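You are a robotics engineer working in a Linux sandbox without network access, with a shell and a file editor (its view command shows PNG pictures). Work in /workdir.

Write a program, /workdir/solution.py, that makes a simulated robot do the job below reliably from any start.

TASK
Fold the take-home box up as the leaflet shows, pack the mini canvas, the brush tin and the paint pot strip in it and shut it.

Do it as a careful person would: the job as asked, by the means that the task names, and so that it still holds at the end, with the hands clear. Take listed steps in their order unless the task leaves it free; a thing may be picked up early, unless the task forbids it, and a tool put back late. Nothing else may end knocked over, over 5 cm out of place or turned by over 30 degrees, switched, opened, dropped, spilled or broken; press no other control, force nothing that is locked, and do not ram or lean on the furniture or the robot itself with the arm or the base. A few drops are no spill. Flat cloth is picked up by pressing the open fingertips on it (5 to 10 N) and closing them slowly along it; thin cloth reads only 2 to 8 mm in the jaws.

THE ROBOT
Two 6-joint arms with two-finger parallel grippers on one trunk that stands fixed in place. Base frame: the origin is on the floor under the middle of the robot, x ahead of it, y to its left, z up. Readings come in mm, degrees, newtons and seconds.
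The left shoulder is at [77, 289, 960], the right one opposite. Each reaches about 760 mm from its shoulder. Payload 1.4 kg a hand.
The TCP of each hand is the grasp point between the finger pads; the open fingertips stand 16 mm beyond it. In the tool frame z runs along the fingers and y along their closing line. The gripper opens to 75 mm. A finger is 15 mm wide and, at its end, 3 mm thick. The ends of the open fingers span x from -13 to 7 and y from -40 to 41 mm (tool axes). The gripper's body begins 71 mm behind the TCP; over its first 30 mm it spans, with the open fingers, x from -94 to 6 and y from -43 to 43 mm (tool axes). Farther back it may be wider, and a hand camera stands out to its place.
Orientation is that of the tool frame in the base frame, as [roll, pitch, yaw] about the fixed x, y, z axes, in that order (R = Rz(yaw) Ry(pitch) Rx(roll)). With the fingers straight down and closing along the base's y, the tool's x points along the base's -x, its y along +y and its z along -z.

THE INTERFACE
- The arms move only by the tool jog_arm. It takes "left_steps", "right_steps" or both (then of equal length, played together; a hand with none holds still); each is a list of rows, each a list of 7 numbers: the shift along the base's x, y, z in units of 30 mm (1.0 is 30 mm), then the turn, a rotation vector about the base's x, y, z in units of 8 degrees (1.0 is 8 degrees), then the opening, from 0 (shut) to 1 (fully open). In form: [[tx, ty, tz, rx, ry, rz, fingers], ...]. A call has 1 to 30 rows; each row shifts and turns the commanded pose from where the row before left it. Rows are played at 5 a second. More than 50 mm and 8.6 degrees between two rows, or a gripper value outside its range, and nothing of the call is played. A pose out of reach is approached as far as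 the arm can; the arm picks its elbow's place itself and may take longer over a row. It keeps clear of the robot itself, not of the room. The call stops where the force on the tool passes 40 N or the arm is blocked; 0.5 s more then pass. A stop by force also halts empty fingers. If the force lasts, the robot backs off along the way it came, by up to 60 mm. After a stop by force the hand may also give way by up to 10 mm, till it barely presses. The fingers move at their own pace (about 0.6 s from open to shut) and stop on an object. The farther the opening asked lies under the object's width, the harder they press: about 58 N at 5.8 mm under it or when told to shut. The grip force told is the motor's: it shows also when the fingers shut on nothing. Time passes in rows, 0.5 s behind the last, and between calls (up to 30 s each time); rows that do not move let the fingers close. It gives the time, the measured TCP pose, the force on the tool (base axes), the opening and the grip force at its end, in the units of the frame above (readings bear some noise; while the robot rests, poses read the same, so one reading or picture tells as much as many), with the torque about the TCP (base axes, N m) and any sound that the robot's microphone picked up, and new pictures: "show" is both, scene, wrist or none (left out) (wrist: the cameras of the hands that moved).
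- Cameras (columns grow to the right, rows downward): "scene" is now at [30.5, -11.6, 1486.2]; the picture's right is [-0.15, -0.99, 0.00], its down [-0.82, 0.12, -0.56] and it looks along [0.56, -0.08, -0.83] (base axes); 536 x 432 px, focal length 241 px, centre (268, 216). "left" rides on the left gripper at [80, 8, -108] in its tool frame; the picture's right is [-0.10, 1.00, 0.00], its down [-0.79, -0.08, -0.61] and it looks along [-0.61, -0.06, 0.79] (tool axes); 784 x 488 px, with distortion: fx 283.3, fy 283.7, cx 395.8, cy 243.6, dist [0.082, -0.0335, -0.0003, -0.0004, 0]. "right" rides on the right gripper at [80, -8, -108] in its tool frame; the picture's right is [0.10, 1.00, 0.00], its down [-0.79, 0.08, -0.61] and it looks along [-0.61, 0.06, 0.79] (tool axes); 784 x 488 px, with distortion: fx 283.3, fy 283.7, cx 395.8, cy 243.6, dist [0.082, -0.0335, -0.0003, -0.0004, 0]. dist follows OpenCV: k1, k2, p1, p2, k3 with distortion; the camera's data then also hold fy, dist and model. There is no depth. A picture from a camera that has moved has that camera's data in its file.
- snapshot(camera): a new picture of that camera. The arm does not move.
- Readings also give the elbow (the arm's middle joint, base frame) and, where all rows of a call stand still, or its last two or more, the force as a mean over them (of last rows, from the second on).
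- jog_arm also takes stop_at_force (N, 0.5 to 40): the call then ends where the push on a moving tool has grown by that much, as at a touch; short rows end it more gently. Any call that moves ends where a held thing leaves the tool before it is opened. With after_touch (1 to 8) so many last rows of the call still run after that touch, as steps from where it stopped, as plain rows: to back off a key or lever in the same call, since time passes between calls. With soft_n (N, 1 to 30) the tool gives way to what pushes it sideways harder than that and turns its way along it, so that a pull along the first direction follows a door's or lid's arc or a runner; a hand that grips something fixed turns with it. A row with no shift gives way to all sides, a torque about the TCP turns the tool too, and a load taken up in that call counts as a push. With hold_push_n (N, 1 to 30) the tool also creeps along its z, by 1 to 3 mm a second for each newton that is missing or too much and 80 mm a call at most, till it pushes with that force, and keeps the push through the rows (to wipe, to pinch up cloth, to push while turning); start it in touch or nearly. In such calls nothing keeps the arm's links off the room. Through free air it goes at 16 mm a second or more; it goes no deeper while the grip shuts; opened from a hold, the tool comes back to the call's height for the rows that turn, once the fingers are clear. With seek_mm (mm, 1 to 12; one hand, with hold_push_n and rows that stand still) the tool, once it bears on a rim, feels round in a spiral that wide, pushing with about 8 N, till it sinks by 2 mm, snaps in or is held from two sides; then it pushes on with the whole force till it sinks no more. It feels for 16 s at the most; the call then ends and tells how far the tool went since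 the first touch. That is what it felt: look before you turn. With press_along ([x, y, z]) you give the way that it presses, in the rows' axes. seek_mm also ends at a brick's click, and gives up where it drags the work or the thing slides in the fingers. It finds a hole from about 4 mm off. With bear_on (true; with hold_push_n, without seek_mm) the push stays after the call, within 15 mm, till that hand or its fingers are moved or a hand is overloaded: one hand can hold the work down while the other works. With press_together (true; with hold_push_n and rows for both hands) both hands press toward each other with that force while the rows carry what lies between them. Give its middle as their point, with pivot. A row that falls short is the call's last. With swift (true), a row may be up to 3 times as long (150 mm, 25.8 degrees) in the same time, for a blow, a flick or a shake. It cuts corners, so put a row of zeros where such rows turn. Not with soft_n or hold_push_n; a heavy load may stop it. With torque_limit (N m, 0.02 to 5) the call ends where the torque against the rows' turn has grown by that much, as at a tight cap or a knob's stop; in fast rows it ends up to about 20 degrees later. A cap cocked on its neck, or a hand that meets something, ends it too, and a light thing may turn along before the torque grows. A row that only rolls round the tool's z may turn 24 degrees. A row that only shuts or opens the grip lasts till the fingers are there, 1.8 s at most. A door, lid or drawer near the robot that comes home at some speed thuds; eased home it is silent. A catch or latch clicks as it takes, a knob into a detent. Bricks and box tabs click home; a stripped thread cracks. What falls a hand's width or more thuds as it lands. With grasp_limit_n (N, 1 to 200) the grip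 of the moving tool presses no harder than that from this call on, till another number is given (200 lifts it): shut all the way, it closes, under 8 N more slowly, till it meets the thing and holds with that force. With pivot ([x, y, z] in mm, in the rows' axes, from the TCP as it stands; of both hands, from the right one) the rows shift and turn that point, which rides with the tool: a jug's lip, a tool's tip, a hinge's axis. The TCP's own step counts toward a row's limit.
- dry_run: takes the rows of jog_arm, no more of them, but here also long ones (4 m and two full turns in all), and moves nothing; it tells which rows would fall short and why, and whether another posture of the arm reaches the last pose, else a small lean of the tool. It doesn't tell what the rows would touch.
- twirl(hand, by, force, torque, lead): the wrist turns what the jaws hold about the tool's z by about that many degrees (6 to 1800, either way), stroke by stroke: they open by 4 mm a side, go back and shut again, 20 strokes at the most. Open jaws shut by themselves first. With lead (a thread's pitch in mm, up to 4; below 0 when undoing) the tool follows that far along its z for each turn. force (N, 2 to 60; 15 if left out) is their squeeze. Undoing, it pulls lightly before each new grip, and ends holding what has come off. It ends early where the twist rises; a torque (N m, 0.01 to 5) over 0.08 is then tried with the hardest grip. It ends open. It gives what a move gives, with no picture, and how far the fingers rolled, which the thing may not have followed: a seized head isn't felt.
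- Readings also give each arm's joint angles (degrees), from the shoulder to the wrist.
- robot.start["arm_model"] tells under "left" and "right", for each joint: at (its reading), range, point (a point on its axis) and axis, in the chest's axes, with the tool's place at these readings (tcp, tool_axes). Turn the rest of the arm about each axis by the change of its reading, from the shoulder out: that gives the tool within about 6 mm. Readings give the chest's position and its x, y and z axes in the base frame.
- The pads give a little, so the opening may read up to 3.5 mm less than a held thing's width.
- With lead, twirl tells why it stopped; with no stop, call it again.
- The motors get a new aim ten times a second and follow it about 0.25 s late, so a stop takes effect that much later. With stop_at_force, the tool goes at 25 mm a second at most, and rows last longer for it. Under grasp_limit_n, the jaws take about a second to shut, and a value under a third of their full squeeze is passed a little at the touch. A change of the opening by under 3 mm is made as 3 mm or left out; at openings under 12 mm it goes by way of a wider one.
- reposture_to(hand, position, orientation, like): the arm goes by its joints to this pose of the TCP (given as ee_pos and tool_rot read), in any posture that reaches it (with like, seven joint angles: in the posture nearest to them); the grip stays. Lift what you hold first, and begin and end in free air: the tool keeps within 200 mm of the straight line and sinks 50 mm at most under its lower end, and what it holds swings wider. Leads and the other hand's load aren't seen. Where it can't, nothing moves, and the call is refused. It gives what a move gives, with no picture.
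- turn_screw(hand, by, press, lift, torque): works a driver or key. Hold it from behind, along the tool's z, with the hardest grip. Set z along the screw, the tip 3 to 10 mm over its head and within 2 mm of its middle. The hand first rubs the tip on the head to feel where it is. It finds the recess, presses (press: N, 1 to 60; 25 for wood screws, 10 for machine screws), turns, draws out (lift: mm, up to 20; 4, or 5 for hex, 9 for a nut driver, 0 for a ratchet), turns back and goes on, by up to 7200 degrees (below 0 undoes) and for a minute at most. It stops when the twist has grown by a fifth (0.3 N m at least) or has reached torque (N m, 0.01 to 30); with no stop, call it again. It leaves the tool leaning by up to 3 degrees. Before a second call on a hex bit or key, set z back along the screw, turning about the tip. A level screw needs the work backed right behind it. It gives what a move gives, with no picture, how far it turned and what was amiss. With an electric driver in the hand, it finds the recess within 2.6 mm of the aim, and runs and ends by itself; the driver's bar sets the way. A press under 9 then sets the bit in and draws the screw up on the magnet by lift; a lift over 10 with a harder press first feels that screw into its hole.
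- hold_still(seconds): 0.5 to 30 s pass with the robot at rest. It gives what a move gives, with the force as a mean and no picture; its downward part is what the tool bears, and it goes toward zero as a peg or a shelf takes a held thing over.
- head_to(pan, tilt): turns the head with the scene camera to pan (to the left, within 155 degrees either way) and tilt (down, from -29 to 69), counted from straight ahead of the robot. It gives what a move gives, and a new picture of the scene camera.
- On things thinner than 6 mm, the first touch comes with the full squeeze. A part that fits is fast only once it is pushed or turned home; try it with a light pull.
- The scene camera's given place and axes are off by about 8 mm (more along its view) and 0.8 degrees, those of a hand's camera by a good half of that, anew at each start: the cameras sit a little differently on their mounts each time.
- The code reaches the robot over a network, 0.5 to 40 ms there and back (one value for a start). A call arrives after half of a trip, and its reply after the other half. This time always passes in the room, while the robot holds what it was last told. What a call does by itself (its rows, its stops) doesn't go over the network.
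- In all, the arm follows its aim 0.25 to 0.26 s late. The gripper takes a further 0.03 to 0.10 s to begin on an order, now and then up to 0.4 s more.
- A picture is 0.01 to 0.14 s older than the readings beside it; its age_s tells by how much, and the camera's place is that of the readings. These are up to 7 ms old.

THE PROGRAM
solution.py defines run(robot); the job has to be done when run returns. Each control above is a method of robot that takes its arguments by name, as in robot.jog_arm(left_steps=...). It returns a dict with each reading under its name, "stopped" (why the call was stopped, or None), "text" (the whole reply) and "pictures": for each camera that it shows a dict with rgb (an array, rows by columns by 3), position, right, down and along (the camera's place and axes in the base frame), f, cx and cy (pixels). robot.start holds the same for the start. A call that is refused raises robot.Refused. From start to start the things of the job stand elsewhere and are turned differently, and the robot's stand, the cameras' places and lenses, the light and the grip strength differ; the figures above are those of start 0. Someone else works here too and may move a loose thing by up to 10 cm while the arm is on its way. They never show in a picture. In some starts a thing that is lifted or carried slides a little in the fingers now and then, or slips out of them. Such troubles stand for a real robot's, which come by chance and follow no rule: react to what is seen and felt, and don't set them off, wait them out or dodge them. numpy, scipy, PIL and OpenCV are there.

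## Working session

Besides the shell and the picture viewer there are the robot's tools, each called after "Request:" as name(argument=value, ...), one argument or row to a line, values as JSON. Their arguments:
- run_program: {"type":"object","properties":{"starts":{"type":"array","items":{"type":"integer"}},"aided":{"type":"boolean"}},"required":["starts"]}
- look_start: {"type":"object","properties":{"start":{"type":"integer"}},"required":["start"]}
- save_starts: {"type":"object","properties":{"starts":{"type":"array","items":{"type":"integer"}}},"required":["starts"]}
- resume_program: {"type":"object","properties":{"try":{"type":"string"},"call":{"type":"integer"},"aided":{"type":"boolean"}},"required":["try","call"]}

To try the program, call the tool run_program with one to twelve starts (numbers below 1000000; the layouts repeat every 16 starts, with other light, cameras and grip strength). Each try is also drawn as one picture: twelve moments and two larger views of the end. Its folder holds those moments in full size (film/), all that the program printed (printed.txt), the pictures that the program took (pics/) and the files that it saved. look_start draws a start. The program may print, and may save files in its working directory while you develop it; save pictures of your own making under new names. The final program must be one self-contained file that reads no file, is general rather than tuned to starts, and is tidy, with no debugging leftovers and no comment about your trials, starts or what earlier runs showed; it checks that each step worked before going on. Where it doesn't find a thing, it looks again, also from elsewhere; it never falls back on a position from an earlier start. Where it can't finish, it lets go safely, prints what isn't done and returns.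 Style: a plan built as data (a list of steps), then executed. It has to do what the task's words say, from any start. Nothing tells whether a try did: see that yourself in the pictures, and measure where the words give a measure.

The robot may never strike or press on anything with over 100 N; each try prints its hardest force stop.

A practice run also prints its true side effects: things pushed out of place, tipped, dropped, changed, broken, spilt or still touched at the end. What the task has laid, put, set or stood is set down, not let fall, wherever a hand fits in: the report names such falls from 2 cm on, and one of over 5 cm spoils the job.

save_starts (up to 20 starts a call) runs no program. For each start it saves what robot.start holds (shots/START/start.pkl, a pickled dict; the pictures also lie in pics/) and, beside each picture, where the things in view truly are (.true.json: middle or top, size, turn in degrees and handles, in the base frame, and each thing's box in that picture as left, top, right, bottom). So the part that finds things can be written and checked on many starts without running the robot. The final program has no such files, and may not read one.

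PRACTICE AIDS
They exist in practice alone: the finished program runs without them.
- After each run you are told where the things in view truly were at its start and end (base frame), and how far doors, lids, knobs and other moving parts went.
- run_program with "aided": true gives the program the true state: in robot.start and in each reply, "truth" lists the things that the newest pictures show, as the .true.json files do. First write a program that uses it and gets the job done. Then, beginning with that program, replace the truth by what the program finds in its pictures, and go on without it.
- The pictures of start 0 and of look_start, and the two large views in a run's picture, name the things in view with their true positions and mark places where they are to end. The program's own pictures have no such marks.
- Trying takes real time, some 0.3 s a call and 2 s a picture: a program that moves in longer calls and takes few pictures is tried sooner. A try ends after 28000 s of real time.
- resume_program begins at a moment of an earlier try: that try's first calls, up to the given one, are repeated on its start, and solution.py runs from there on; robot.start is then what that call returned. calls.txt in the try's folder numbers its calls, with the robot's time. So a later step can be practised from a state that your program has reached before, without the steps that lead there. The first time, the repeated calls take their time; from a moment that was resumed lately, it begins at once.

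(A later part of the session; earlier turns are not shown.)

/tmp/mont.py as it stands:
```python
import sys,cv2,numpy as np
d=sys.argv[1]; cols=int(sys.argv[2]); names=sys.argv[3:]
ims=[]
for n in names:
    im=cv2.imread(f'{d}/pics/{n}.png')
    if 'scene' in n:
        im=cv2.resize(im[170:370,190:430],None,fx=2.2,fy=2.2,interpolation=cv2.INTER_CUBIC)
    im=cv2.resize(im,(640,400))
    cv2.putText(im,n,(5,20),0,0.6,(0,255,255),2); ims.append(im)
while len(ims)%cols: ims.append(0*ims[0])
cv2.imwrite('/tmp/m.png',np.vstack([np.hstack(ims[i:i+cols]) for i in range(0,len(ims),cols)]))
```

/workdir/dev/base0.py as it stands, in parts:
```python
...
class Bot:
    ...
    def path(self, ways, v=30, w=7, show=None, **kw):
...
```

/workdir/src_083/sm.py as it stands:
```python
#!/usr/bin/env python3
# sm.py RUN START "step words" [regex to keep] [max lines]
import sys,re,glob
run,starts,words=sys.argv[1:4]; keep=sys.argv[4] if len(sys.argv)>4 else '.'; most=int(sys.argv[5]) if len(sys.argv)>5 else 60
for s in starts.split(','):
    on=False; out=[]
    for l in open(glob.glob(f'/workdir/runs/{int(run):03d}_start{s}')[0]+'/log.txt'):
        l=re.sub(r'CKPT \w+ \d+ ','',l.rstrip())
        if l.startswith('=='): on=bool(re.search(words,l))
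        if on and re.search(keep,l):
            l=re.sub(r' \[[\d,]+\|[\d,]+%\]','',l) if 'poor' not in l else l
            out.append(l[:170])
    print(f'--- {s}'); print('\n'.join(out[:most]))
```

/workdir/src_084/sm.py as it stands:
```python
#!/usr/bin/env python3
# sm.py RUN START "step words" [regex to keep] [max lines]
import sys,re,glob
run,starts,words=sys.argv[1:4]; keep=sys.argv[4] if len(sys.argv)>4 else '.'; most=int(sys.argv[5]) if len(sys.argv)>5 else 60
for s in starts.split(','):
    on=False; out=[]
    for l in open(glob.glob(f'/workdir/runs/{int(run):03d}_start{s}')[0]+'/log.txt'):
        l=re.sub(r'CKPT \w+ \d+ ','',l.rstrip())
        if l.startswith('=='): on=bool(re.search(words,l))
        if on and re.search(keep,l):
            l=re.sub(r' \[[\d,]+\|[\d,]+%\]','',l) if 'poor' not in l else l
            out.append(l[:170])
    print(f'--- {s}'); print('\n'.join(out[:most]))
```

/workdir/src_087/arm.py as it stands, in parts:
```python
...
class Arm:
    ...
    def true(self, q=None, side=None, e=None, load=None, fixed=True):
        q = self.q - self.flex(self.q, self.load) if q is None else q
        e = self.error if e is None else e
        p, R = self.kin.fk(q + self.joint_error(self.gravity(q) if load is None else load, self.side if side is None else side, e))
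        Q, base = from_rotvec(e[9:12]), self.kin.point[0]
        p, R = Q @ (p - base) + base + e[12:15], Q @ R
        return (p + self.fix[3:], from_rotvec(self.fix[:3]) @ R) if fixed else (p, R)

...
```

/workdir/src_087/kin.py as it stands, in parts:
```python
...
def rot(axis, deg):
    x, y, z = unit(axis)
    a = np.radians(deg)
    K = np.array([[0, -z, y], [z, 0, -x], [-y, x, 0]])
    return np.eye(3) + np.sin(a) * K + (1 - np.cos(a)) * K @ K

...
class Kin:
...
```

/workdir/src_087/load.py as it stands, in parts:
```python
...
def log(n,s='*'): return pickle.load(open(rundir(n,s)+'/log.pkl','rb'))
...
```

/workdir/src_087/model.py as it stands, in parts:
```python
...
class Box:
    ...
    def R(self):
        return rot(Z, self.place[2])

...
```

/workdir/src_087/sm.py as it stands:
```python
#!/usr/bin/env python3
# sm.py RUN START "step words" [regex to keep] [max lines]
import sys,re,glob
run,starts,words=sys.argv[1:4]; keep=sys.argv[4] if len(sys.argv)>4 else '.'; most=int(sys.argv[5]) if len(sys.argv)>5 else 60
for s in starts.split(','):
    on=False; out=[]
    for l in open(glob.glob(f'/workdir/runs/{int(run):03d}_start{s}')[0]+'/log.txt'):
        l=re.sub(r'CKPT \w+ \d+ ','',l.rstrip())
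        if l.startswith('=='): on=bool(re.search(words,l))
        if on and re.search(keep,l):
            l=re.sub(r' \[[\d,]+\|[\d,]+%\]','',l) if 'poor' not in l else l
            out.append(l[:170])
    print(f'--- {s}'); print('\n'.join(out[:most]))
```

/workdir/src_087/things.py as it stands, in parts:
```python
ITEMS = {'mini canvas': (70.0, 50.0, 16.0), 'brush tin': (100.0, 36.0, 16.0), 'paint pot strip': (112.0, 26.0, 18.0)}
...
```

```bash
cd /workdir/src; python3 sm.py 90 55,58,62 "front wall up" "low l|shut l|ironed|bear|click|look|stopped" 200 | cut -c1-170 | tail -52; grep -n "reach" /workdir/runs/090_start52/printed.txt | head -3; python3 - <<'E'
import sys; sys.path.insert(0,'/workdir/src')
from load import *
L=log(90,52)
print(L[836].keys())
E
```

```text
569 ironed l 17,-89,17 e=0,0,0/0,0,0 F=2,-3,3 g=9.1/16
573 ironed l 21,-91,23 e=0,0,0/0,0,0 F=3,-3,-0 g=9.1/13 top=79 inner=101 back=1 box=375,-143,735,187,2
577 ironed l 20,-89,23 e=0,0,0/0,0,0 F=1,-3,0 g=9.1/15 box=376,-145,733,186,1
588 look off=0.5,-2.2,0.9 fearN:97/90 fearF:98/90 top:50/80 inner:132/100 inner=100 back=-0
   ! 596  heard: click, click
597 bear 0 l -2,-73,53 e=-2,4,-1/1,0,-0 F=2,-2,6 g=75.0/0 sideF=89 top=81 inner=98 box=376,-143,731,186,0
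604 look off=0.8,-1.3,0.6 top:90/81 inner:90/98
--- 58
398 low l 18,-78,14 e=0,2,-5/3,0,0 F=-1,5,0 g=27.0/1 fearN=90 inner=58 box=381,-159,731,181,0
404 shut l 17,-86,15 e=-1,2,-4/3,0,-0 F=-4,5,-2 g=12.1/28 sideN=89 top=70 inner=104
408 ironed l 18,-86,5 e=0,1,-8/3,0,-0 F=-0,3,19 g=11.6/14 inner=107 box=383,-157,732,180,0
412 ironed l 17,-88,22 e=-0,-0,9/3,1,-0 F=2,-1,28 g=9.9/22
   ! 413 stopped in row 2 (left hand): the force on the tool passed its limit a
417 ironed l 19,-92,5 e=0,0,0/0,0,0 F=2,-2,1 g=9.2/10 top=72 box=380,-154,734,181,1
421 ironed l 22,-90,11 e=0,0,0/0,0,0 F=1,-2,6 g=9.2/10 top=76 inner=104 box=380,-156,732,180,0
432 look off=2.6,-0.2,0.4 fearF:86/90 bearF:97/93 top:51/76 inner:125/102 inner=102
   ! 436  heard: click, click
446 look off=2.8,-0.9,-0.2 bearF:98/93 top:90/81 inner:90/98 sideF=89 top=81 inner=98 box=381,-152,731,180,0
--- 62
553 low l 16,-77,20 e=-2,2,1/6,1,0 F=-1,3,0 g=26.6/2 inner=54
559 shut l 16,-81,20 e=-2,6,1/6,1,0 F=-3,4,-2 g=19.6/30 front=89 top=92 inner=69
563 ironed l 16,-81,19 e=-2,5,6/6,1,0 F=1,-2,25 g=19.6/11 inner=71 box=411,-119,731,185,0
567 ironed l 17,-83,17 e=-1,3,4/6,0,-0 F=0,0,25 g=19.6/12 top=90
571 ironed l 16,-83,17 e=-2,3,4/6,0,-0 F=0,-0,25 g=19.6/12 inner=74
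575 ironed l 15,-83,17 e=-3,3,4/6,0,-0 F=1,0,24 g=19.6/11 top=88 inner=75 box=411,-117,731,185,0
586 look off=0.7,-1.7,1.2 sideF:81/73 fearF:79/86 top:50/56 inner:50/44 sideN=78 sideF=73 fearN=83 fearF=86 front=53 top=56 inner=44 box=404,-119,731,185,0
598 look off=0.1,-2.4,0.5 fearF:82/86 top:49/56 inner:50/44 front=51 box=407,-103,731,186,0
661 low l 17,-83,18 e=-1,-3,-1/4,1,-1 F=-1,5,-2 g=27.2/1 sideN=89 top=84 inner=71 box=410,-101,731,184,0
   ! 663 stopped in row 4 (left hand): the held thing left the tool; the comman
668 shut l 15,-91,25 e=0,0,0/0,0,0 F=2,-2,5 g=8.6/37 front=90 top=70 inner=110
672 ironed l 20,-88,22 e=0,0,0/0,0,0 F=-2,-1,6 g=12.1/9 inner=104
676 ironed l 23,-92,18 e=0,0,0/0,0,0 F=1,-1,1 g=9.7/12 inner=109
680 ironed l 19,-92,22 e=0,0,0/0,0,0 F=0,-0,8 g=8.6/36
684 ironed l 23,-93,17 e=0,0,0/0,0,0 F=-1,1,1 g=9.0/12 box=408,-99,733,185,1
695 look off=1.0,-2.2,1.1 fearN:86/90 fearF:83/90 top:51/70 inner:125/109 box=408,-99,731,185,0
704 bear 0 l 6,-79,55 e=6,-2,1/2,1,0 F=2,-1,9 g=75.1/0 sideF=88 box=410,-96,731,185,0
706 bear 14 l 8,-78,53 e=8,-2,-0/2,-0,0 F=4,-3,24 g=75.1/1
708 bear 22 l 8,-78,53 e=8,-2,-0/2,-0,0 F=3,-4,24 g=75.1/0 inner=108
715 look off=0.7,-2.3,0.1 fearF:84/90 top:51/70 inner:125/108 box=411,-93,732,185,0
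   ! 752 stopped in row 3 (left hand): the held thing left the tool; the comman
778 low l 19,-79,8 e=1,1,-11/4,1,-1 F=-1,4,-1 g=27.2/1 front=88 top=68 inner=92 box=414,-94,731,184,0
784 shut l 17,-88,10 e=-1,-1,-9/3,1,-1 F=-4,4,-0 g=9.4/30 sideN=88 front=90 top=70 inner=110 box=414,-92,732,184,0
788 ironed l 17,-88,25 e=-1,-1,12/4,0,-1 F=2,-2,31 g=10.8/18 inner=104
792 ironed l 11,-86,2 e=-7,1,-11/4,1,-1 F=-1,1,20 g=13.1/10 inner=105
796 ironed l 11,-87,2 e=-7,-1,-11/4,1,-1 F=0,1,21 g=11.3/8 inner=108
800 ironed l 13,-88,12 e=-5,-1,-1/4,1,-1 F=1,-0,25 g=11.2/15 box=411,-91,732,183,0
811 look off=1.1,-1.1,0.1 sideN:84/88 sideF:86/91 fearF:83/90 top:51/70 inner:125/109
820 bear 0 l 7,-75,57 e=6,2,4/0,-2,-3 F=1,-2,4 g=74.7/0 sideF=88
822 bear 14 l 8,-75,56 e=7,2,3/1,-2,-3 F=1,-2,19 g=74.5/0
824 bear 22 l 7,-75,56 e=6,2,3/1,-2,-3 F=2,-2,19 g=74.5/0
831 look off=1.2,-0.9,0.1 fearF:85/90 top:52/70 inner:125/108
FAILED fold the front wall up and roll it over the ears till the tabs click: Trouble('it did not come out right') [] t=1325
dict_keys(['stopped', 'time_s', 'left_ee_pos', 'left_tool_rot', 'left_force', 'left_moment', 'left_finger_gap', 'left_finger_force', 'left_joint angles', 'left_elbow', 'right_ee_pos', 'right_tool_rot', 'right_force', 'right_moment', 'right_finger_gap', 'right_finger_force', 'right_joint angles', 'right_elbow', 'right hand out of reach, approached as far as the arm can', "right joints allow a turn about the tool's z of", 'chest position', 'chest axes', 'head pan, tilt', 'stops so far', 'truth', 'pictures', 'n', 'call', 'kw', 'arms', 'box'])
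```

```bash
cd /workdir/src; python3 - <<'E'
import sys; sys.path.insert(0,'/workdir/src')
from load import *
seen=0
for s in (49,50,52,55):
    L=log(90,s)
    c=0
    for d in L:
        for k,v in d.items():
            if 'reach' in k:
                c+=1
                if c<5 or 'right' in k: print(s,d['n'],k[:10],'|',v,'| rows',len(d['kw'].get(k.split()[0]+'_steps',[])),'| stopped',d['stopped'])
E
python3 sm.py 90 48 "." "." 60 | cut -c1-200
```

```text
49 599 left hand  | row 4 (row 4: the arm would meet the other arm; short by 9.0 mm and 1.0 degrees) | rows 16 | stopped None
49 601 left hand  | row 1 (row 1: the arm would meet the other arm; short by 11.0 mm and 4.0 degrees) | rows 6 | stopped None
49 603 left hand  | row 2 (row 2: the arm would meet the other arm; short by 27.0 mm and 2.0 degrees) | rows 15 | stopped None
49 605 left hand  | row 1 (row 1: the arm would meet the other arm; short by 17.0 mm and 3.0 degrees) | rows 6 | stopped None
50 699 left hand  | row 1 (row 1: the arm would meet the other arm; short by 13.0 mm and 4.0 degrees) | rows 6 | stopped None
50 700 left hand  | row 1 (row 1: the arm would meet the other arm; short by 16.0 mm and 3.0 degrees) | rows 14 | stopped None
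50 702 left hand  | row 1 (row 1: the arm would meet the other arm; short by 19.0 mm and 2.0 degrees) | rows 7 | stopped None
50 703 left hand  | row 1 (row 1: the arm would meet the other arm; short by 27.0 mm and 3.0 degrees) | rows 6 | stopped None
52 523 left hand  | row 2 (row 2: the arm would meet the other arm; short by 11.0 mm and 1.0 degrees) | rows 15 | stopped None
52 525 left hand  | row 1 (row 1: the arm would meet the other arm; short by 14.0 mm and 2.0 degrees) | rows 9 | stopped None
52 527 left hand  | row 1 (row 1: the arm would meet the other arm; short by 18.0 mm and 1.0 degrees) | rows 14 | stopped None
52 529 left hand  | row 1 (row 1: the arm would meet the other arm; short by 15.0 mm and 3.0 degrees) | rows 8 | stopped None
52 534 right hand | row 1 (row 1: the arm would meet the other arm; short by 10.0 mm and 1.0 degrees) | rows 4 | stopped None
52 837 right hand | row 5 (row 5: joint 4 at its end (1 is at the shoulder); short by 16.0 mm and 3.0 degrees) | rows 6 | stopped None
52 846 right hand | row 10 (row 10: joint 4 at its end (1 is at the shoulder); short by 19.0 mm and 1.0 degrees) | rows 14 | stopped None
55 434 left hand  | row 2 (row 2: the arm would meet the other arm; short by 4.0 mm and 3.0 degrees) | rows 5 | stopped None
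55 435 left hand  | row 1 (row 1: the arm would meet the other arm; short by 13.0 mm and 4.0 degrees) | rows 5 | stopped None
55 436 left hand  | row 1 (row 1: the arm would meet the other arm; short by 12.0 mm and 4.0 degrees) | rows 5 | stopped None
55 437 left hand  | row 1 (row 1: the arm would meet the other arm; short by 12.0 mm and 4.0 degrees) | rows 5 | stopped None
--- 48
== find the blank and the things to pack t=0
2 table 356.0 732.0 350.0 off=0.0,0.0,0.0  box=492,-295,731,171,0
== find the hands t=3
4 mount [  83.3    7.6 -113. ] was [  80.5    7.5 -106.9]
5 aim l 2.8,-3.5,2.0,-18.8,-16.3,1.1
6 mount [  74.6   -8.  -103.6] was [  81.3   -8.2 -108.9]
7 aim r -0.9,-3.7,1.2,-26.7,9.3,2.8
== make room t=6
10 sight paint pot strip [-2. -2.  0.]
10 carry left (0, 8, 0, 0) to [406. 216.  84.] at 500,8,84 true 495,9,739,84
15 grip l 50,-295,6 e=1,-0,-1/-0,0,0 F=-3,0,-1 g=24.1/22
21 down l 176,-487,8 e=1,-1,2/-0,-0,0 F=0,-0,6 g=24.1/23
26 sight paint pot strip [1. 3. 1.]
26 left it at 407,219,85 true 397,215,739,85
35 sunk [16.]
36 sunk [5.]
38 lag [-7.  9.]
53 sunk [16.]
54 sunk [5.]
56 lag [-10.   8.]
71 sunk [8.]
73 lag [4. 5.]
74 lag [8. 2.]
75 lag [ 9. -0.]
90 sunk [5.]
92 lag [5. 4.]
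93 lag [11.  1.]
94 lag [12. -0.]
108 sunk [16.]
109 sunk [5.]
111 lag [-7.  7.]
112 lag [-3.  4.]
127 sunk [16.]
128 sunk [5.]
130 lag [-10.   8.]
145 sunk [16.]
146 sunk [5.]
148 lag [-8.  8.]
162 sunk [16.]
163 sunk [5.]
165 lag [-7.  6.]
Traceback (most recent call last):
  File "solution.py", line 2179, in dev
    perform(job, step)
    ~~~~~~~^^^^^^^^^^^
  File "solution.py", line 2018, in perform
    raise Trouble(trouble)
<run_path>.Trouble: it did not come out right
FAILED make room: Trouble('it did not come out right') [] t=269
real 02:02:03 - 02:08:18
```

```bash
cd /workdir/runs; ls 090_start48/pics | head -30 | tr '\n' ' '; python3 - <<'E'
import sys; sys.path.insert(0,'/workdir/src')
from load import *
L=log(90,48)
for d in L:
    if 27<=d['n']<=95:
        t={x['name']:x for x in d.get('truth') or []}
        print(d['n'],d['call'],d['kw'].get('camera',''),d.get('right_ee_pos'),d.get('right_tool_rot'),d.get('right_force'),[ (t[k]['centre'],t[k]['yaw']) for k in ('brush tin',) if k in t])
import pickle
st=pickle.load(open(glob.glob('/workdir/shots/*/start.pkl')[0],'rb'))
k=Kin(st,'right'); print(k.range, k.point)
E
```

```text
000_left.json 000_left.png 000_right.json 000_right.png 000_scene.json 000_scene.png 002_scene.json 002_scene.png 004_left.json 004_left.png 005_left.json 005_left.png 006_right.json 006_right.png 007_right.json 007_right.png 011_left.json 011_left.png 031_left.json 031_left.png 039_right.json 039_right.png 054_scene.json 054_scene.png 059_right.json 059_right.png 077_scene.json 077_scene.png 083_right.json 083_right.png 27 jog_arm  [270.1, -446.7, 929.9] [178.5, -3.1, -173.8] [1.4, -0.4, 0.7] [([636.0, -44.0, 738.0], -51.0)]
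28 jog_arm  [269.9, -446.7, 930.0] [178.5, -3.1, -173.8] [1.6, 0.0, 1.5] [([636.0, -44.0, 738.0], -51.0)]
29 jog_arm  [603.9, -52.0, 806.5] [-175.4, 41.4, -146.9] [-3.6, -0.5, 0.6] [([636.0, -44.0, 738.0], -51.0)]
30 jog_arm  [605.2, -51.3, 807.0] [-175.4, 41.8, -146.9] [-2.3, -0.8, 1.8] [([636.0, -44.0, 738.0], -51.0)]
31 jog_arm  [611.1, -61.9, 809.6] [-174.8, 42.2, -148.2] [2.1, 0.3, -1.0] [([636.0, -44.0, 738.0], -51.0)]
32 snapshot right None None None [([636.0, -44.0, 738.0], -51.0)]
33 jog_arm  [614.9, -67.0, 752.6] [-174.7, 42.5, -148.8] [0.1, 0.5, -0.2] [([636.0, -44.0, 738.0], -51.0)]
34 jog_arm  [619.6, -64.9, 762.9] [-174.6, 44.1, -148.7] [4.2, 2.3, -0.9] [([636.0, -44.0, 738.0], -51.0)]
35 jog_arm  [604.4, -70.2, 736.8] [-175.5, 40.8, -149.1] [-2.0, -0.3, 9.0] [([636.0, -44.0, 738.0], -51.0)]
36 jog_arm  [604.9, -70.0, 736.4] [-175.5, 40.7, -149.1] [-8.3, -3.2, 10.4] [([636.0, -44.0, 738.0], -51.0)]
37 jog_arm  [605.2, -69.9, 736.5] [-175.6, 40.4, -149.1] [-11.6, -3.8, 13.1] [([636.0, -44.0, 738.0], -51.0)]
38 jog_arm  [555.7, -31.6, 740.0] [-174.8, 32.8, -143.4] [4.2, -1.8, 2.6] [([636.0, -44.0, 738.0], -51.0)]
39 jog_arm  [548.8, -26.8, 740.3] [-174.7, 32.6, -143.4] [6.4, -1.0, 3.6] [([636.0, -44.0, 738.0], -51.0)]
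40 jog_arm  [554.5, -31.2, 742.4] [-176.5, 32.6, -143.6] [-3.5, -1.6, 0.8] [([636.0, -44.0, 738.0], -51.0)]
41 jog_arm  [563.4, -27.4, 812.6] [-175.9, 35.7, -142.9] [-0.9, -0.7, -0.2] [([636.0, -44.0, 738.0], -51.0)]
42 jog_arm  [559.9, -29.1, 846.7] [-176.1, 34.8, -143.0] [-1.3, -0.9, -0.7] [([636.0, -44.0, 738.0], -51.0)]
43 jog_arm  [271.7, -445.1, 933.5] [178.5, -2.5, -174.1] [2.0, 0.2, 0.2] [([636.0, -44.0, 738.0], -51.0)]
44 snapshot scene None None None [([636.0, -44.0, 738.0], -51.0)]
45 jog_arm  [605.9, -51.8, 813.4] [-175.0, 42.5, -146.8] [-3.8, -1.6, 1.1] [([636.0, -44.0, 738.0], -51.0)]
46 jog_arm  [605.8, -51.7, 812.7] [-175.1, 42.5, -146.9] [-5.0, -2.5, 2.1] [([636.0, -44.0, 738.0], -51.0)]
47 jog_arm  [609.6, -61.7, 809.7] [-174.7, 42.1, -148.0] [-4.6, -2.2, -0.1] [([636.0, -44.0, 738.0], -51.0)]
48 snapshot right None None None [([636.0, -44.0, 738.0], -51.0)]
49 jog_arm  [615.3, -66.4, 754.3] [-174.6, 42.9, -148.6] [1.1, 0.6, 0.7] [([636.0, -44.0, 738.0], -51.0)]
50 jog_arm  [622.4, -59.2, 772.5] [-174.4, 45.0, -148.0] [0.1, -0.9, -0.9] [([636.0, -44.0, 738.0], -51.0)]
51 jog_arm  [619.0, -59.9, 765.0] [-174.7, 44.2, -148.1] [0.0, 0.1, 1.2] [([636.0, -44.0, 738.0], -51.0)]
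52 jog_arm  [618.1, -58.4, 764.9] [-174.7, 44.1, -148.0] [-0.8, -0.3, 2.2] [([636.0, -44.0, 738.0], -51.0)]
53 jog_arm  [604.6, -63.2, 736.8] [-175.3, 40.9, -148.3] [-1.3, -1.6, 9.2] [([636.0, -44.0, 738.0], -51.0)]
54 jog_arm  [605.1, -63.0, 736.4] [-175.3, 40.8, -148.3] [-7.4, -5.0, 10.7] [([636.0, -44.0, 738.0], -51.0)]
55 jog_arm  [605.5, -62.8, 736.4] [-175.3, 40.7, -148.3] [-10.1, -5.8, 12.7] [([636.0, -44.0, 738.0], -51.0)]
56 jog_arm  [557.3, -27.8, 739.9] [-174.5, 33.3, -142.9] [5.0, -2.8, 3.2] [([636.0, -44.0, 738.0], -51.0)]
57 jog_arm  [545.3, -20.8, 740.0] [-174.8, 33.2, -142.9] [6.7, -0.8, 2.4] [([636.0, -44.0, 738.0], -51.0)]
58 jog_arm  [547.0, -23.0, 740.5] [-176.3, 32.7, -143.0] [-4.6, -1.3, 0.7] [([636.0, -44.0, 738.0], -51.0)]
59 jog_arm  [557.0, -19.9, 808.1] [-175.9, 35.5, -142.7] [-0.1, 0.3, 0.1] [([636.0, -44.0, 738.0], -51.0)]
60 jog_arm  [553.9, -21.9, 841.3] [-176.1, 34.4, -142.8] [0.1, 0.7, -2.2] [([636.0, -44.0, 738.0], -51.0)]
61 jog_arm  [272.2, -443.2, 930.3] [178.1, -3.2, -173.5] [2.5, -0.5, 0.4] [([636.0, -44.0, 738.0], -51.0)]
62 snapshot scene None None None [([636.0, -44.0, 738.0], -51.0)]
63 jog_arm  [604.7, -49.8, 809.5] [-175.2, 41.9, -146.8] [-5.2, -1.8, 0.8] [([636.0, -44.0, 738.0], -51.0)]
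64 jog_arm  [606.3, -49.0, 810.7] [-175.2, 42.4, -147.0] [-2.4, -0.8, 1.3] [([636.0, -44.0, 738.0], -51.0)]
65 jog_arm  [609.6, -56.5, 810.4] [-175.2, 42.3, -147.8] [-3.1, -1.8, 0.0] [([636.0, -44.0, 738.0], -51.0)]
66 jog_arm  [609.2, -57.6, 809.8] [-175.2, 42.3, -147.9] [-0.3, -0.1, 0.5] [([636.0, -44.0, 738.0], -51.0)]
67 snapshot right None None None [([636.0, -44.0, 738.0], -51.0)]
68 jog_arm  [618.2, -65.9, 758.3] [-175.0, 43.2, -148.9] [1.8, 0.0, 0.7] [([636.0, -44.0, 738.0], -51.0)]
69 jog_arm  [616.5, -62.5, 758.8] [-174.7, 43.7, -148.0] [4.0, 0.9, -1.5] [([636.0, -44.0, 738.0], -51.0)]
70 jog_arm  [617.7, -58.0, 764.7] [-174.3, 44.3, -147.5] [0.1, -0.9, -1.6] [([636.0, -44.0, 738.0], -51.0)]
71 jog_arm  [610.0, -61.2, 743.9] [-174.7, 42.2, -147.8] [-2.4, -2.4, 6.1] [([636.0, -44.0, 738.0], -51.0)]
72 jog_arm  [611.1, -60.3, 743.1] [-174.7, 42.3, -147.7] [-5.6, -3.9, 8.4] [([637.0, -44.0, 738.0], -51.0)]
73 jog_arm  [544.9, -25.5, 740.8] [-175.9, 31.0, -142.7] [3.2, -0.9, 1.2] [([638.0, -42.0, 738.0], -51.0)]
74 jog_arm  [540.0, -23.1, 740.7] [-176.7, 29.1, -142.8] [-2.1, -4.9, 6.9] [([638.0, -42.0, 738.0], -51.0)]
75 jog_arm  [541.5, -23.6, 741.1] [-177.8, 27.1, -143.2] [-6.2, -4.0, 9.3] [([638.0, -42.0, 738.0], -51.0)]
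76 jog_arm  [543.1, -24.7, 741.5] [-178.6, 25.7, -143.6] [-7.0, -5.4, 11.0] [([638.0, -42.0, 738.0], -51.0)]
77 jog_arm  [539.5, -24.1, 741.9] [-176.7, 32.2, -142.8] [3.8, 1.2, -1.5] [([638.0, -42.0, 738.0], -51.0)]
78 jog_arm  [547.7, -19.9, 810.7] [-176.2, 34.6, -142.6] [-0.1, -0.2, -1.3] [([638.0, -42.0, 738.0], -51.0)]
79 jog_arm  [548.8, -21.2, 852.5] [-176.2, 34.8, -142.7] [0.3, 0.2, -0.7] [([638.0, -42.0, 738.0], -51.0)]
80 jog_arm  [271.7, -443.7, 928.5] [178.0, -3.5, -174.1] [1.4, -0.2, 0.8] [([638.0, -42.0, 738.0], -51.0)]
81 snapshot scene None None None [([638.0, -42.0, 738.0], -51.0)]
82 jog_arm  [611.6, -49.5, 814.0] [-174.2, 43.4, -146.0] [-4.5, -1.0, 0.5] [([638.0, -42.0, 738.0], -51.0)]
83 jog_arm  [611.7, -49.0, 814.4] [-174.5, 43.6, -146.4] [-0.8, -1.0, 0.7] [([638.0, -42.0, 738.0], -51.0)]
84 jog_arm  [614.8, -58.5, 810.9] [-174.6, 43.3, -147.4] [-1.4, 0.9, 1.6] [([638.0, -42.0, 738.0], -51.0)]
85 snapshot right None None None [([638.0, -42.0, 738.0], -51.0)]
86 jog_arm  [617.8, -62.7, 755.6] [-174.7, 43.9, -148.2] [0.2, 0.0, 1.5] [([638.0, -42.0, 738.0], -51.0)]
87 jog_arm  [622.6, -57.0, 768.6] [-174.5, 45.6, -147.8] [-0.4, -0.3, -1.1] [([638.0, -42.0, 738.0], -51.0)]
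88 jog_arm  [620.7, -54.7, 767.9] [-174.7, 45.3, -147.9] [-1.1, -1.1, 0.9] [([638.0, -42.0, 738.0], -51.0)]
89 jog_arm  [621.7, -54.5, 767.0] [-174.5, 45.5, -147.7] [-2.7, -0.9, 0.1] [([638.0, -42.0, 738.0], -51.0)]
90 jog_arm  [615.0, -56.8, 746.8] [-174.9, 43.7, -147.9] [-4.2, -1.7, 7.7] [([638.0, -42.0, 738.0], -51.0)]
91 jog_arm  [616.9, -55.4, 746.3] [-174.9, 43.9, -147.9] [-6.4, -3.0, 8.7] [([640.0, -41.0, 738.0], -51.0)]
92 jog_arm  [545.5, -22.0, 740.4] [-176.1, 31.8, -142.8] [2.7, -0.2, 1.8] [([641.0, -40.0, 738.0], -51.0)]
93 jog_arm  [539.6, -19.7, 740.5] [-177.1, 29.1, -143.0] [-2.3, -4.1, 6.7] [([641.0, -40.0, 738.0], -51.0)]
94 jog_arm  [541.4, -21.0, 740.9] [-177.9, 27.2, -143.3] [-5.3, -4.4, 9.0] [([641.0, -40.0, 738.0], -51.0)]
95 jog_arm  [543.5, -21.9, 741.4] [-178.9, 25.2, -143.8] [-8.9, -6.4, 12.7] [([641.0, -40.0, 738.0], -51.0)]
[[-148.  173.]
 [ -88.  118.]
 [   2.  175.]
 [ -88.   88.]
 [   2.  178.]
 [-118.  118.]] [[  60.  -299.9  919. ]
 [  77.  -289.4  959.9]
 [ 139.6 -251.1 1213.5]
 [ 354.4 -119.5 1227.3]
 [ 388.3  -98.8 1153.4]
 [ 354.5 -119.  1118. ]]
```

```bash
cd /workdir/runs; python3 /tmp/mont.py 090_start48 2 002_scene 039_right 059_right 083_right; python3 - <<'E'
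import glob,json
for s in range(0,16):
    for f in glob.glob(f'/workdir/shots/{s}/pics/*scene.true.json')+glob.glob(f'/workdir/shots/{s}/*scene.true.json'):
        T=json.load(open(f)); T=T if isinstance(T,list) else T.get('things',T)
        print(s,[(t['name'][:9],[round(x) for x in t['centre'][:2]],round(t['yaw'])) for t in T if t['name'] in ('brush tin','mini canvas','paint pot strip','take-home box')]); break
E
```

```text
0 [('take-home', [492, -295], 171), ('mini canv', [486, 188], 136), ('brush tin', [636, -44], -51), ('paint pot', [495, 9], -96)]
1 [('take-home', [472, -267], -175), ('mini canv', [437, 260], -158), ('brush tin', [569, 20], -160), ('paint pot', [434, 66], -140)]
2 [('take-home', [540, -190], 153), ('mini canv', [454, 171], -39), ('brush tin', [565, 235], -8), ('paint pot', [616, 61], 130)]
3 [('take-home', [417, -124], 177), ('mini canv', [399, 162], -160), ('brush tin', [417, 246], 3), ('paint pot', [281, 88], -134)]
4 [('take-home', [376, -212], -176), ('mini canv', [424, 209], 112), ('brush tin', [545, 243], 159), ('paint pot', [394, 104], -175)]
5 [('take-home', [397, -160], -178), ('mini canv', [491, 243], 142), ('brush tin', [503, 65], -46), ('paint pot', [343, 131], -107)]
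6 [('take-home', [351, -124], 152), ('mini canv', [306, 176], 157), ('brush tin', [402, 156], 76), ('paint pot', [472, 198], -101)]
7 [('take-home', [386, -205], -168), ('mini canv', [400, 185], -24), ('brush tin', [494, 116], -85), ('paint pot', [319, 74], -110)]
8 [('take-home', [368, -105], -176), ('mini canv', [362, 214], -104), ('brush tin', [481, 142], -35), ('paint pot', [279, 128], -178)]
9 [('take-home', [443, -136], -171), ('mini canv', [403, 215], 66), ('brush tin', [552, 249], 57), ('paint pot', [486, 120], 19)]
10 [('take-home', [346, -82], -173), ('mini canv', [264, 315], 123), ('brush tin', [402, 279], 113), ('paint pot', [403, 147], 165)]
11 [('take-home', [405, -307], -167), ('mini canv', [482, 162], 135), ('brush tin', [512, 32], -72), ('paint pot', [395, -15], 152)]
12 [('take-home', [424, -148], 147), ('mini canv', [427, 238], -179), ('brush tin', [333, 307], -171), ('paint pot', [515, 136], 48)]
13 [('take-home', [389, -109], 177), ('mini canv', [333, 345], -155), ('brush tin', [481, 187], 23), ('paint pot', [344, 153], 36)]
14 [('take-home', [511, -311], 167), ('mini canv', [490, 84], 90), ('brush tin', [606, 17], -131), ('paint pot', [523, -66], 179)]
15 [('take-home', [384, -210], -171), ('mini canv', [338, 96], -150), ('brush tin', [438, 205], -12), ('paint pot', [481, 50], -177)]
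```

View /tmp/m.png

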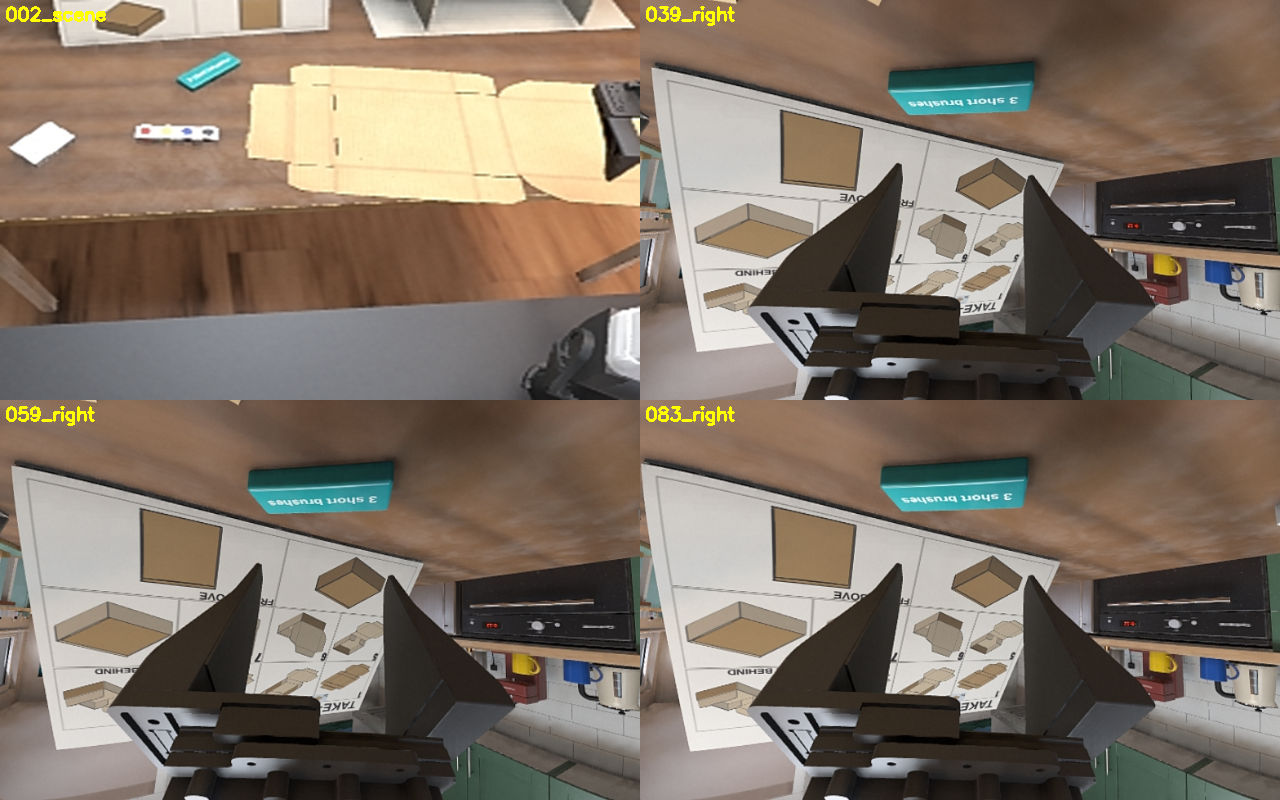

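```bash
cd /workdir/src; python3 sm.py 90 49,51,52,53,54,55,58 "pack the" "carry|down|left it|sight|TROUBLE|reach" 40 | cut -c1-150; python3 - <<'E'
import sys; sys.path.insert(0,'/workdir/src')
from load import *
for s in (49,51,52,53,54,55,58):
    L=log(90,s); T={}
    for d in L:
        for x in d.get('truth') or []: T[x['name']]=x
    b=T['take-home box']; R=rot(Z,b['yaw'])
    print(s,[(n[:5],np.round(R.T@(np.array(T[n]['centre'])-b['centre'])).tolist(),round((T[n]['yaw']-b['yaw'])%180-90)) for n in ITEMS])
E
```

```text
--- 49
968 sight brush tin [10.  6. -3.]
968 carry left (0, -15, 0, 0) to [ 399. -110.  273.] at 428,328,20 true 412,324,738,21
979 down l 15,11,8 e=3,-1,-2/-1,-0,-0 F=1,-3,5 g=35.2/24
984 sight brush tin [  -3.     5.  -180.4]
984 left it at 396,-105,273 true 386,-107,741,93
990 sight mini canvas [1. 1. 0.]
990 carry left (0, -15, 8, 0) to [ 451. -108.  273.] at 453,263,22 true 437,260,738,22
1001 down l -38,11,13 e=1,-2,-0/-0,-0,0 F=-2,2,7 g=49.2/21
1006 sight mini canvas [   0.     4.  -178.4]
1006 left it at 451,-104,275 true 438,-105,741,95
1013 sight paint pot strip [ 1. -2.  0.]
1013 carry right (0, -15, 8, 0) to [ 359. -114.  453.] at 452,111,12 true 440,112,739,12
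1024 down r 58,19,4 e=4,4,-7/1,-1,-0 F=-1,-1,5 g=24.4/23
1029 sight paint pot strip None
1032 left it at 353,-109,99 true 342,-112,742,100
1037 sight paint pot strip None
1045 sight paint pot strip None
1053 sight paint pot strip None
1061 sight paint pot strip None
1064 TROUBLE the paint pot strip is not where it seems
1071 sight paint pot strip None
1079 sight paint pot strip None
1087 sight paint pot strip None
1095 sight paint pot strip None
1098 TROUBLE the paint pot strip is not where it seems
1105 sight paint pot strip None
1113 sight paint pot strip None
1121 sight paint pot strip None
1129 sight paint pot strip None
1132 TROUBLE the paint pot strip is not where it seems
1139 sight paint pot strip None
1147 sight paint pot strip None
1155 sight paint pot strip None
1163 sight paint pot strip None
1166 TROUBLE the paint pot strip is not where it seems
--- 51
687 sight brush tin [-1.  2. -1.]
687 carry left (0, -8, 0, 0) to [ 378. -118.  271.] at 431,231,2 true 417,246,738,3
698 down l 15,12,6 e=2,-2,-3/-1,-1,-0 F=-0,-0,6 g=35.2/24
703 sight brush tin [  -2.     3.  -180.1]
703 left it at 376,-115,271 true 363,-98,741,91
706 sight mini canvas [-3.  1.  0.]
706 carry left (0, 0, 0, 0) to [334.  66.  54.] at 313,177,22 true 300,191,738,22
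714 down l 57,-173,4 e=2,-2,-1/-1,-0,-0 F=0,-1,5 g=49.3/24
719 sight mini canvas [-2.   0.   0.1]
719 left it at 332,66,54 true 319,80,738,54
726 sight mini canvas [ 5.  0. -1.]
726 carry right (0, 0, 0, 0) to [ 431. -118.  451.] at 337,66,53 true 319,80,738,54
737 down r -37,15,8 e=2,1,-0/0,0,0 F=0,1,7 g=49.3/24
742 sight mini canvas [  -1.     0.  -359.9]
742 left it at 430,-118,451 true 414,-103,741,91
749 sight paint pot strip [-2.  3.  0.]
749 carry left (15, -8, -8, 0) to [ 338. -119.  271.] at 316,271,42 true 303,286,739,43
759 down l 54,13,8 e=0,-1,-3/-0,-0,0 F=2,-2,6 g=24.3/22
764 sight paint pot strip None
767 left it at 339,-113,90 true 326,-100,742,90
--- 52
784 sight brush tin [-7. -2.  1.]
784 carry left (0, -15, 0, 180) to [ 376. -120.  455.] at 546,248,158 true 545,243,738,159
795 down l 15,11,6 e=3,-3,-4/-1,-0,-0 F=2,-3,6 g=35.3/25
800 sight brush tin [  -3.     5.  -361.1]
800 left it at 373,-115,454 true 374,-122,741,95
806 sight mini canvas [ 0. -2.  0.]
806 carry left (0, -15, 8, 180) to [ 427. -115.  455.] at 427,214,112 true 424,209,738,112
817 down l -35,11,11 e=3,-3,-2/-1,-1,-0 F=1,-2,7 g=49.6/24
823 sight mini canvas [  -6.     7.  -360.2]
823 left it at 421,-108,455 true 425,-116,741,96
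831 sight paint pot strip [ 5.  1. -1.]
831 carry right (-15, 15, 8, 180) to [ 335. -123.  275.] at 333,159,5 true 329,153,739,6
   ! 837  right hand out of reach, approached as far as the arm can: r
840 TROUBLE the right hand cannot reach [328. 162. 823.] [ 70.2  79.4  12.8  89.9 104.7 -99.7]
   ! 846  right hand out of reach, approached as far as the arm can: r
847 sight paint pot strip [  0.   4. 158.]
852 sight paint pot strip [  1.   0. 180.]
852 carry right (0, 0, 8, 0) to [ 336. -123.  455.] at 334,163,-17 true 331,158,739,164
863 down r 56,16,10 e=3,2,-0/0,-1,0 F=1,-0,8 g=24.1/23
868 sight paint pot strip [  -3.    -3.  -361.2]
868 left it at 333,-126,454 true 335,-132,742,94
--- 53
730 sight brush tin [-3. -1.  0.]
730 carry left (0, -8, 0, 180) to [ 377. -117.  454.] at 464,180,133 true 453,176,738,133
741 down l 14,14,9 e=0,0,0/0,-0,-0 F=0,-3,9 g=35.2/24
746 sight brush tin [   0.    10.  -361.2]
746 left it at 377,-107,453 true 365,-110,741,93
752 sight mini canvas [-1. -1.  4.]
752 carry left (0, -15, 8, 180) to [ 429. -113.  454.] at 504,246,143 true 491,243,738,142
762 sight mini canvas [5. 5. 1.]
762 left it at 509,251,144 true 496,250,738,144
768 sight mini canvas [0. 2. 0.]
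768 carry left (0, -15, 8, 180) to [ 429. -113.  454.] at 509,253,144 true 496,250,738,144
778 down l -37,11,11 e=2,-2,-2/-1,-0,0 F=-1,1,5 g=49.5/23
783 sight mini canvas [  -4.     3.  -359.1]
783 left it at 425,-110,455 true 414,-113,741,95
789 sight paint pot strip [2. 3. 0.]
789 carry left (0, -8, -8, 0) to [ 337. -120.  274.] at 395,230,75 true 382,226,739,75
801 down l 52,13,23 e=-0,-1,12/-0,-0,0 F=-2,1,12 g=24.2/23
807 sight paint pot strip None
810 left it at 368,-106,90 true 319,-120,745,94
--- 54
631 sight brush tin [ 2.  0. -1.]
631 carry left (0, -8, 0, 0) to [ 377. -119.  271.] at 428,184,76 true 407,182,738,75
643 down l 17,8,10 e=4,-5,1/-1,-1,-0 F=1,-2,6 g=35.1/24
649 sight brush tin [  -5.     6.  -180.2]
649 left it at 372,-113,271 true 350,-116,741,90
657 sight mini canvas [ 5.  2. -2.]
657 carry right (0, 0, 8, 180) to [ 429. -118.  451.] at 330,178,156 true 306,176,738,157
668 down r -39,17,7 e=0,2,-5/1,0,-0 F=-0,1,4 g=50.3/25
673 sight mini canvas [  -1.     4.  -360.2]
673 left it at 428,-114,451 true 404,-117,741,91
680 sight paint pot strip [4. 2. 0.]
680 carry left (0, -8, -8, 0) to [ 337. -120.  271.] at 493,202,80 true 472,198,739,79
692 down l 54,15,13 e=1,1,2/0,0,0 F=-4,3,10 g=23.0/22
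698 sight paint pot strip None
702 left it at 376,-111,89 true 314,-123,742,89
--- 55
819 sight brush tin [-5.  2. -1.]
819 carry left (0, -15, 0, 0) to [ 378. -121.  278.] at 494,197,95 true 490,185,738,95
828 sight brush tin None
831 left it at 520,109,96 true 511,99,738,95
836 sight brush tin [-5.  0. -1.]
836 carry left (-15, -15, 0, 0) to [ 377. -121.  278.] at 515,109,95 true 511,99,738,95
848 down l 15,11,3 e=2,-4,-6/-1,-0,-0 F=2,-4,4 g=35.5/23
853 sight brush tin [  -3.   10. -181.]
853 left it at 374,-111,277 true 368,-119,741,96
859 sight mini canvas [ 0. -1.  0.]
859 carry left (0, -15, 8, 180) to [ 429. -114.  458.] at 406,192,158 true 400,185,738,156
870 down l -38,12,12 e=0,-2,-1/-0,-0,0 F=-0,3,8 g=49.8/22
875 sight mini canvas [  -3.     8.  -360.9]
875 left it at 426,-106,457 true 420,-115,741,97
882 sight paint pot strip [ 5. -3.  0.]
882 carry right (0, -15, -8, 0) to [ 338. -127.  278.] at 308,187,71 true 300,185,739,71
893 down r 57,11,11 e=4,-1,0/-0,1,-1 F=-1,0,13 g=22.9/22
898 sight paint pot strip None
901 left it at 334,-128,96 true 325,-135,742,95
--- 58
688 sight brush tin [-5.  0.  0.]
688 carry left (-30, -8, 0, 0) to [ 376. -116.  274.] at 416,285,113 true 402,279,738,113
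700 down l 15,10,5 e=2,-5,-4/-1,-1,0 F=4,-6,4 g=35.4/26
705 sight brush tin [  -5.     6.  -181.2]
705 left it at 371,-110,273 true 360,-120,741,93
708 sight mini canvas [-10.   9.  -2.]
708 carry left (0, 15, 0, 180) to [334.  69. 234.] at 269,329,123 true 264,315,738,123
718 down l 44,-176,5 e=2,-3,-2/-1,-0,-0 F=-0,-1,3 g=49.5/21
723 sight mini canvas [   6.    13.  -179.2]
723 left it at 340,82,235 true 326,79,738,55
730 sight mini canvas [   4.    1. -181.]
730 carry right (0, 0, 0, 180) to [ 428. -112.  274.] at 344,83,234 true 326,79,738,55
740 down r -36,14,5 e=2,1,-4/-0,-0,0 F=-1,-1,1 g=49.6/21
745 sight mini canvas [  -3.     2.  -180.3]
745 left it at 425,-110,274 true 409,-114,741,94
751 sight paint pot strip [ 3. -2.  0.]
751 carry right (0, -15, 8, 180) to [ 337. -119.  274.] at 418,150,165 true 403,147,739,165
762 down r 56,16,8 e=3,1,-4/0,-1,0 F=-0,-1,1 g=24.0/26
767 sight paint pot strip None
770 left it at 332,-116,98 true 317,-122,742,97
49 [('mini ', [-38.0, 9.0, 10.0], 1), ('brush', [16.0, 8.0, 10.0], -1), ('paint', [59.0, 9.0, 11.0], 6)]
51 [('mini ', [-37.0, 14.0, 10.0], -1), ('brush', [8.0, 8.0, 10.0], -1), ('paint', [52.0, 7.0, 11.0], -1)]
52 [('mini ', [-35.0, 9.0, 10.0], 1), ('brush', [14.0, 11.0, 10.0], 1), ('paint', [56.0, 17.0, 11.0], -1)]
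53 [('mini ', [-37.0, 10.0, 10.0], 1), ('brush', [20.0, 5.0, 10.0], -5), ('paint', [58.0, 11.0, 14.0], 0)]
54 [('mini ', [-38.0, 9.0, 10.0], 1), ('brush', [9.0, 7.0, 10.0], -1), ('paint', [52.0, 13.0, 11.0], -1)]
55 [('mini ', [-39.0, 8.0, 10.0], -1), ('brush', [16.0, 4.0, 10.0], -1), ('paint', [57.0, 15.0, 11.0], -3)]
58 [('mini ', [-35.0, 11.0, 10.0], -1), ('brush', [14.0, 13.0, 10.0], 0), ('paint', [58.0, 11.0, 11.0], 3)]
```

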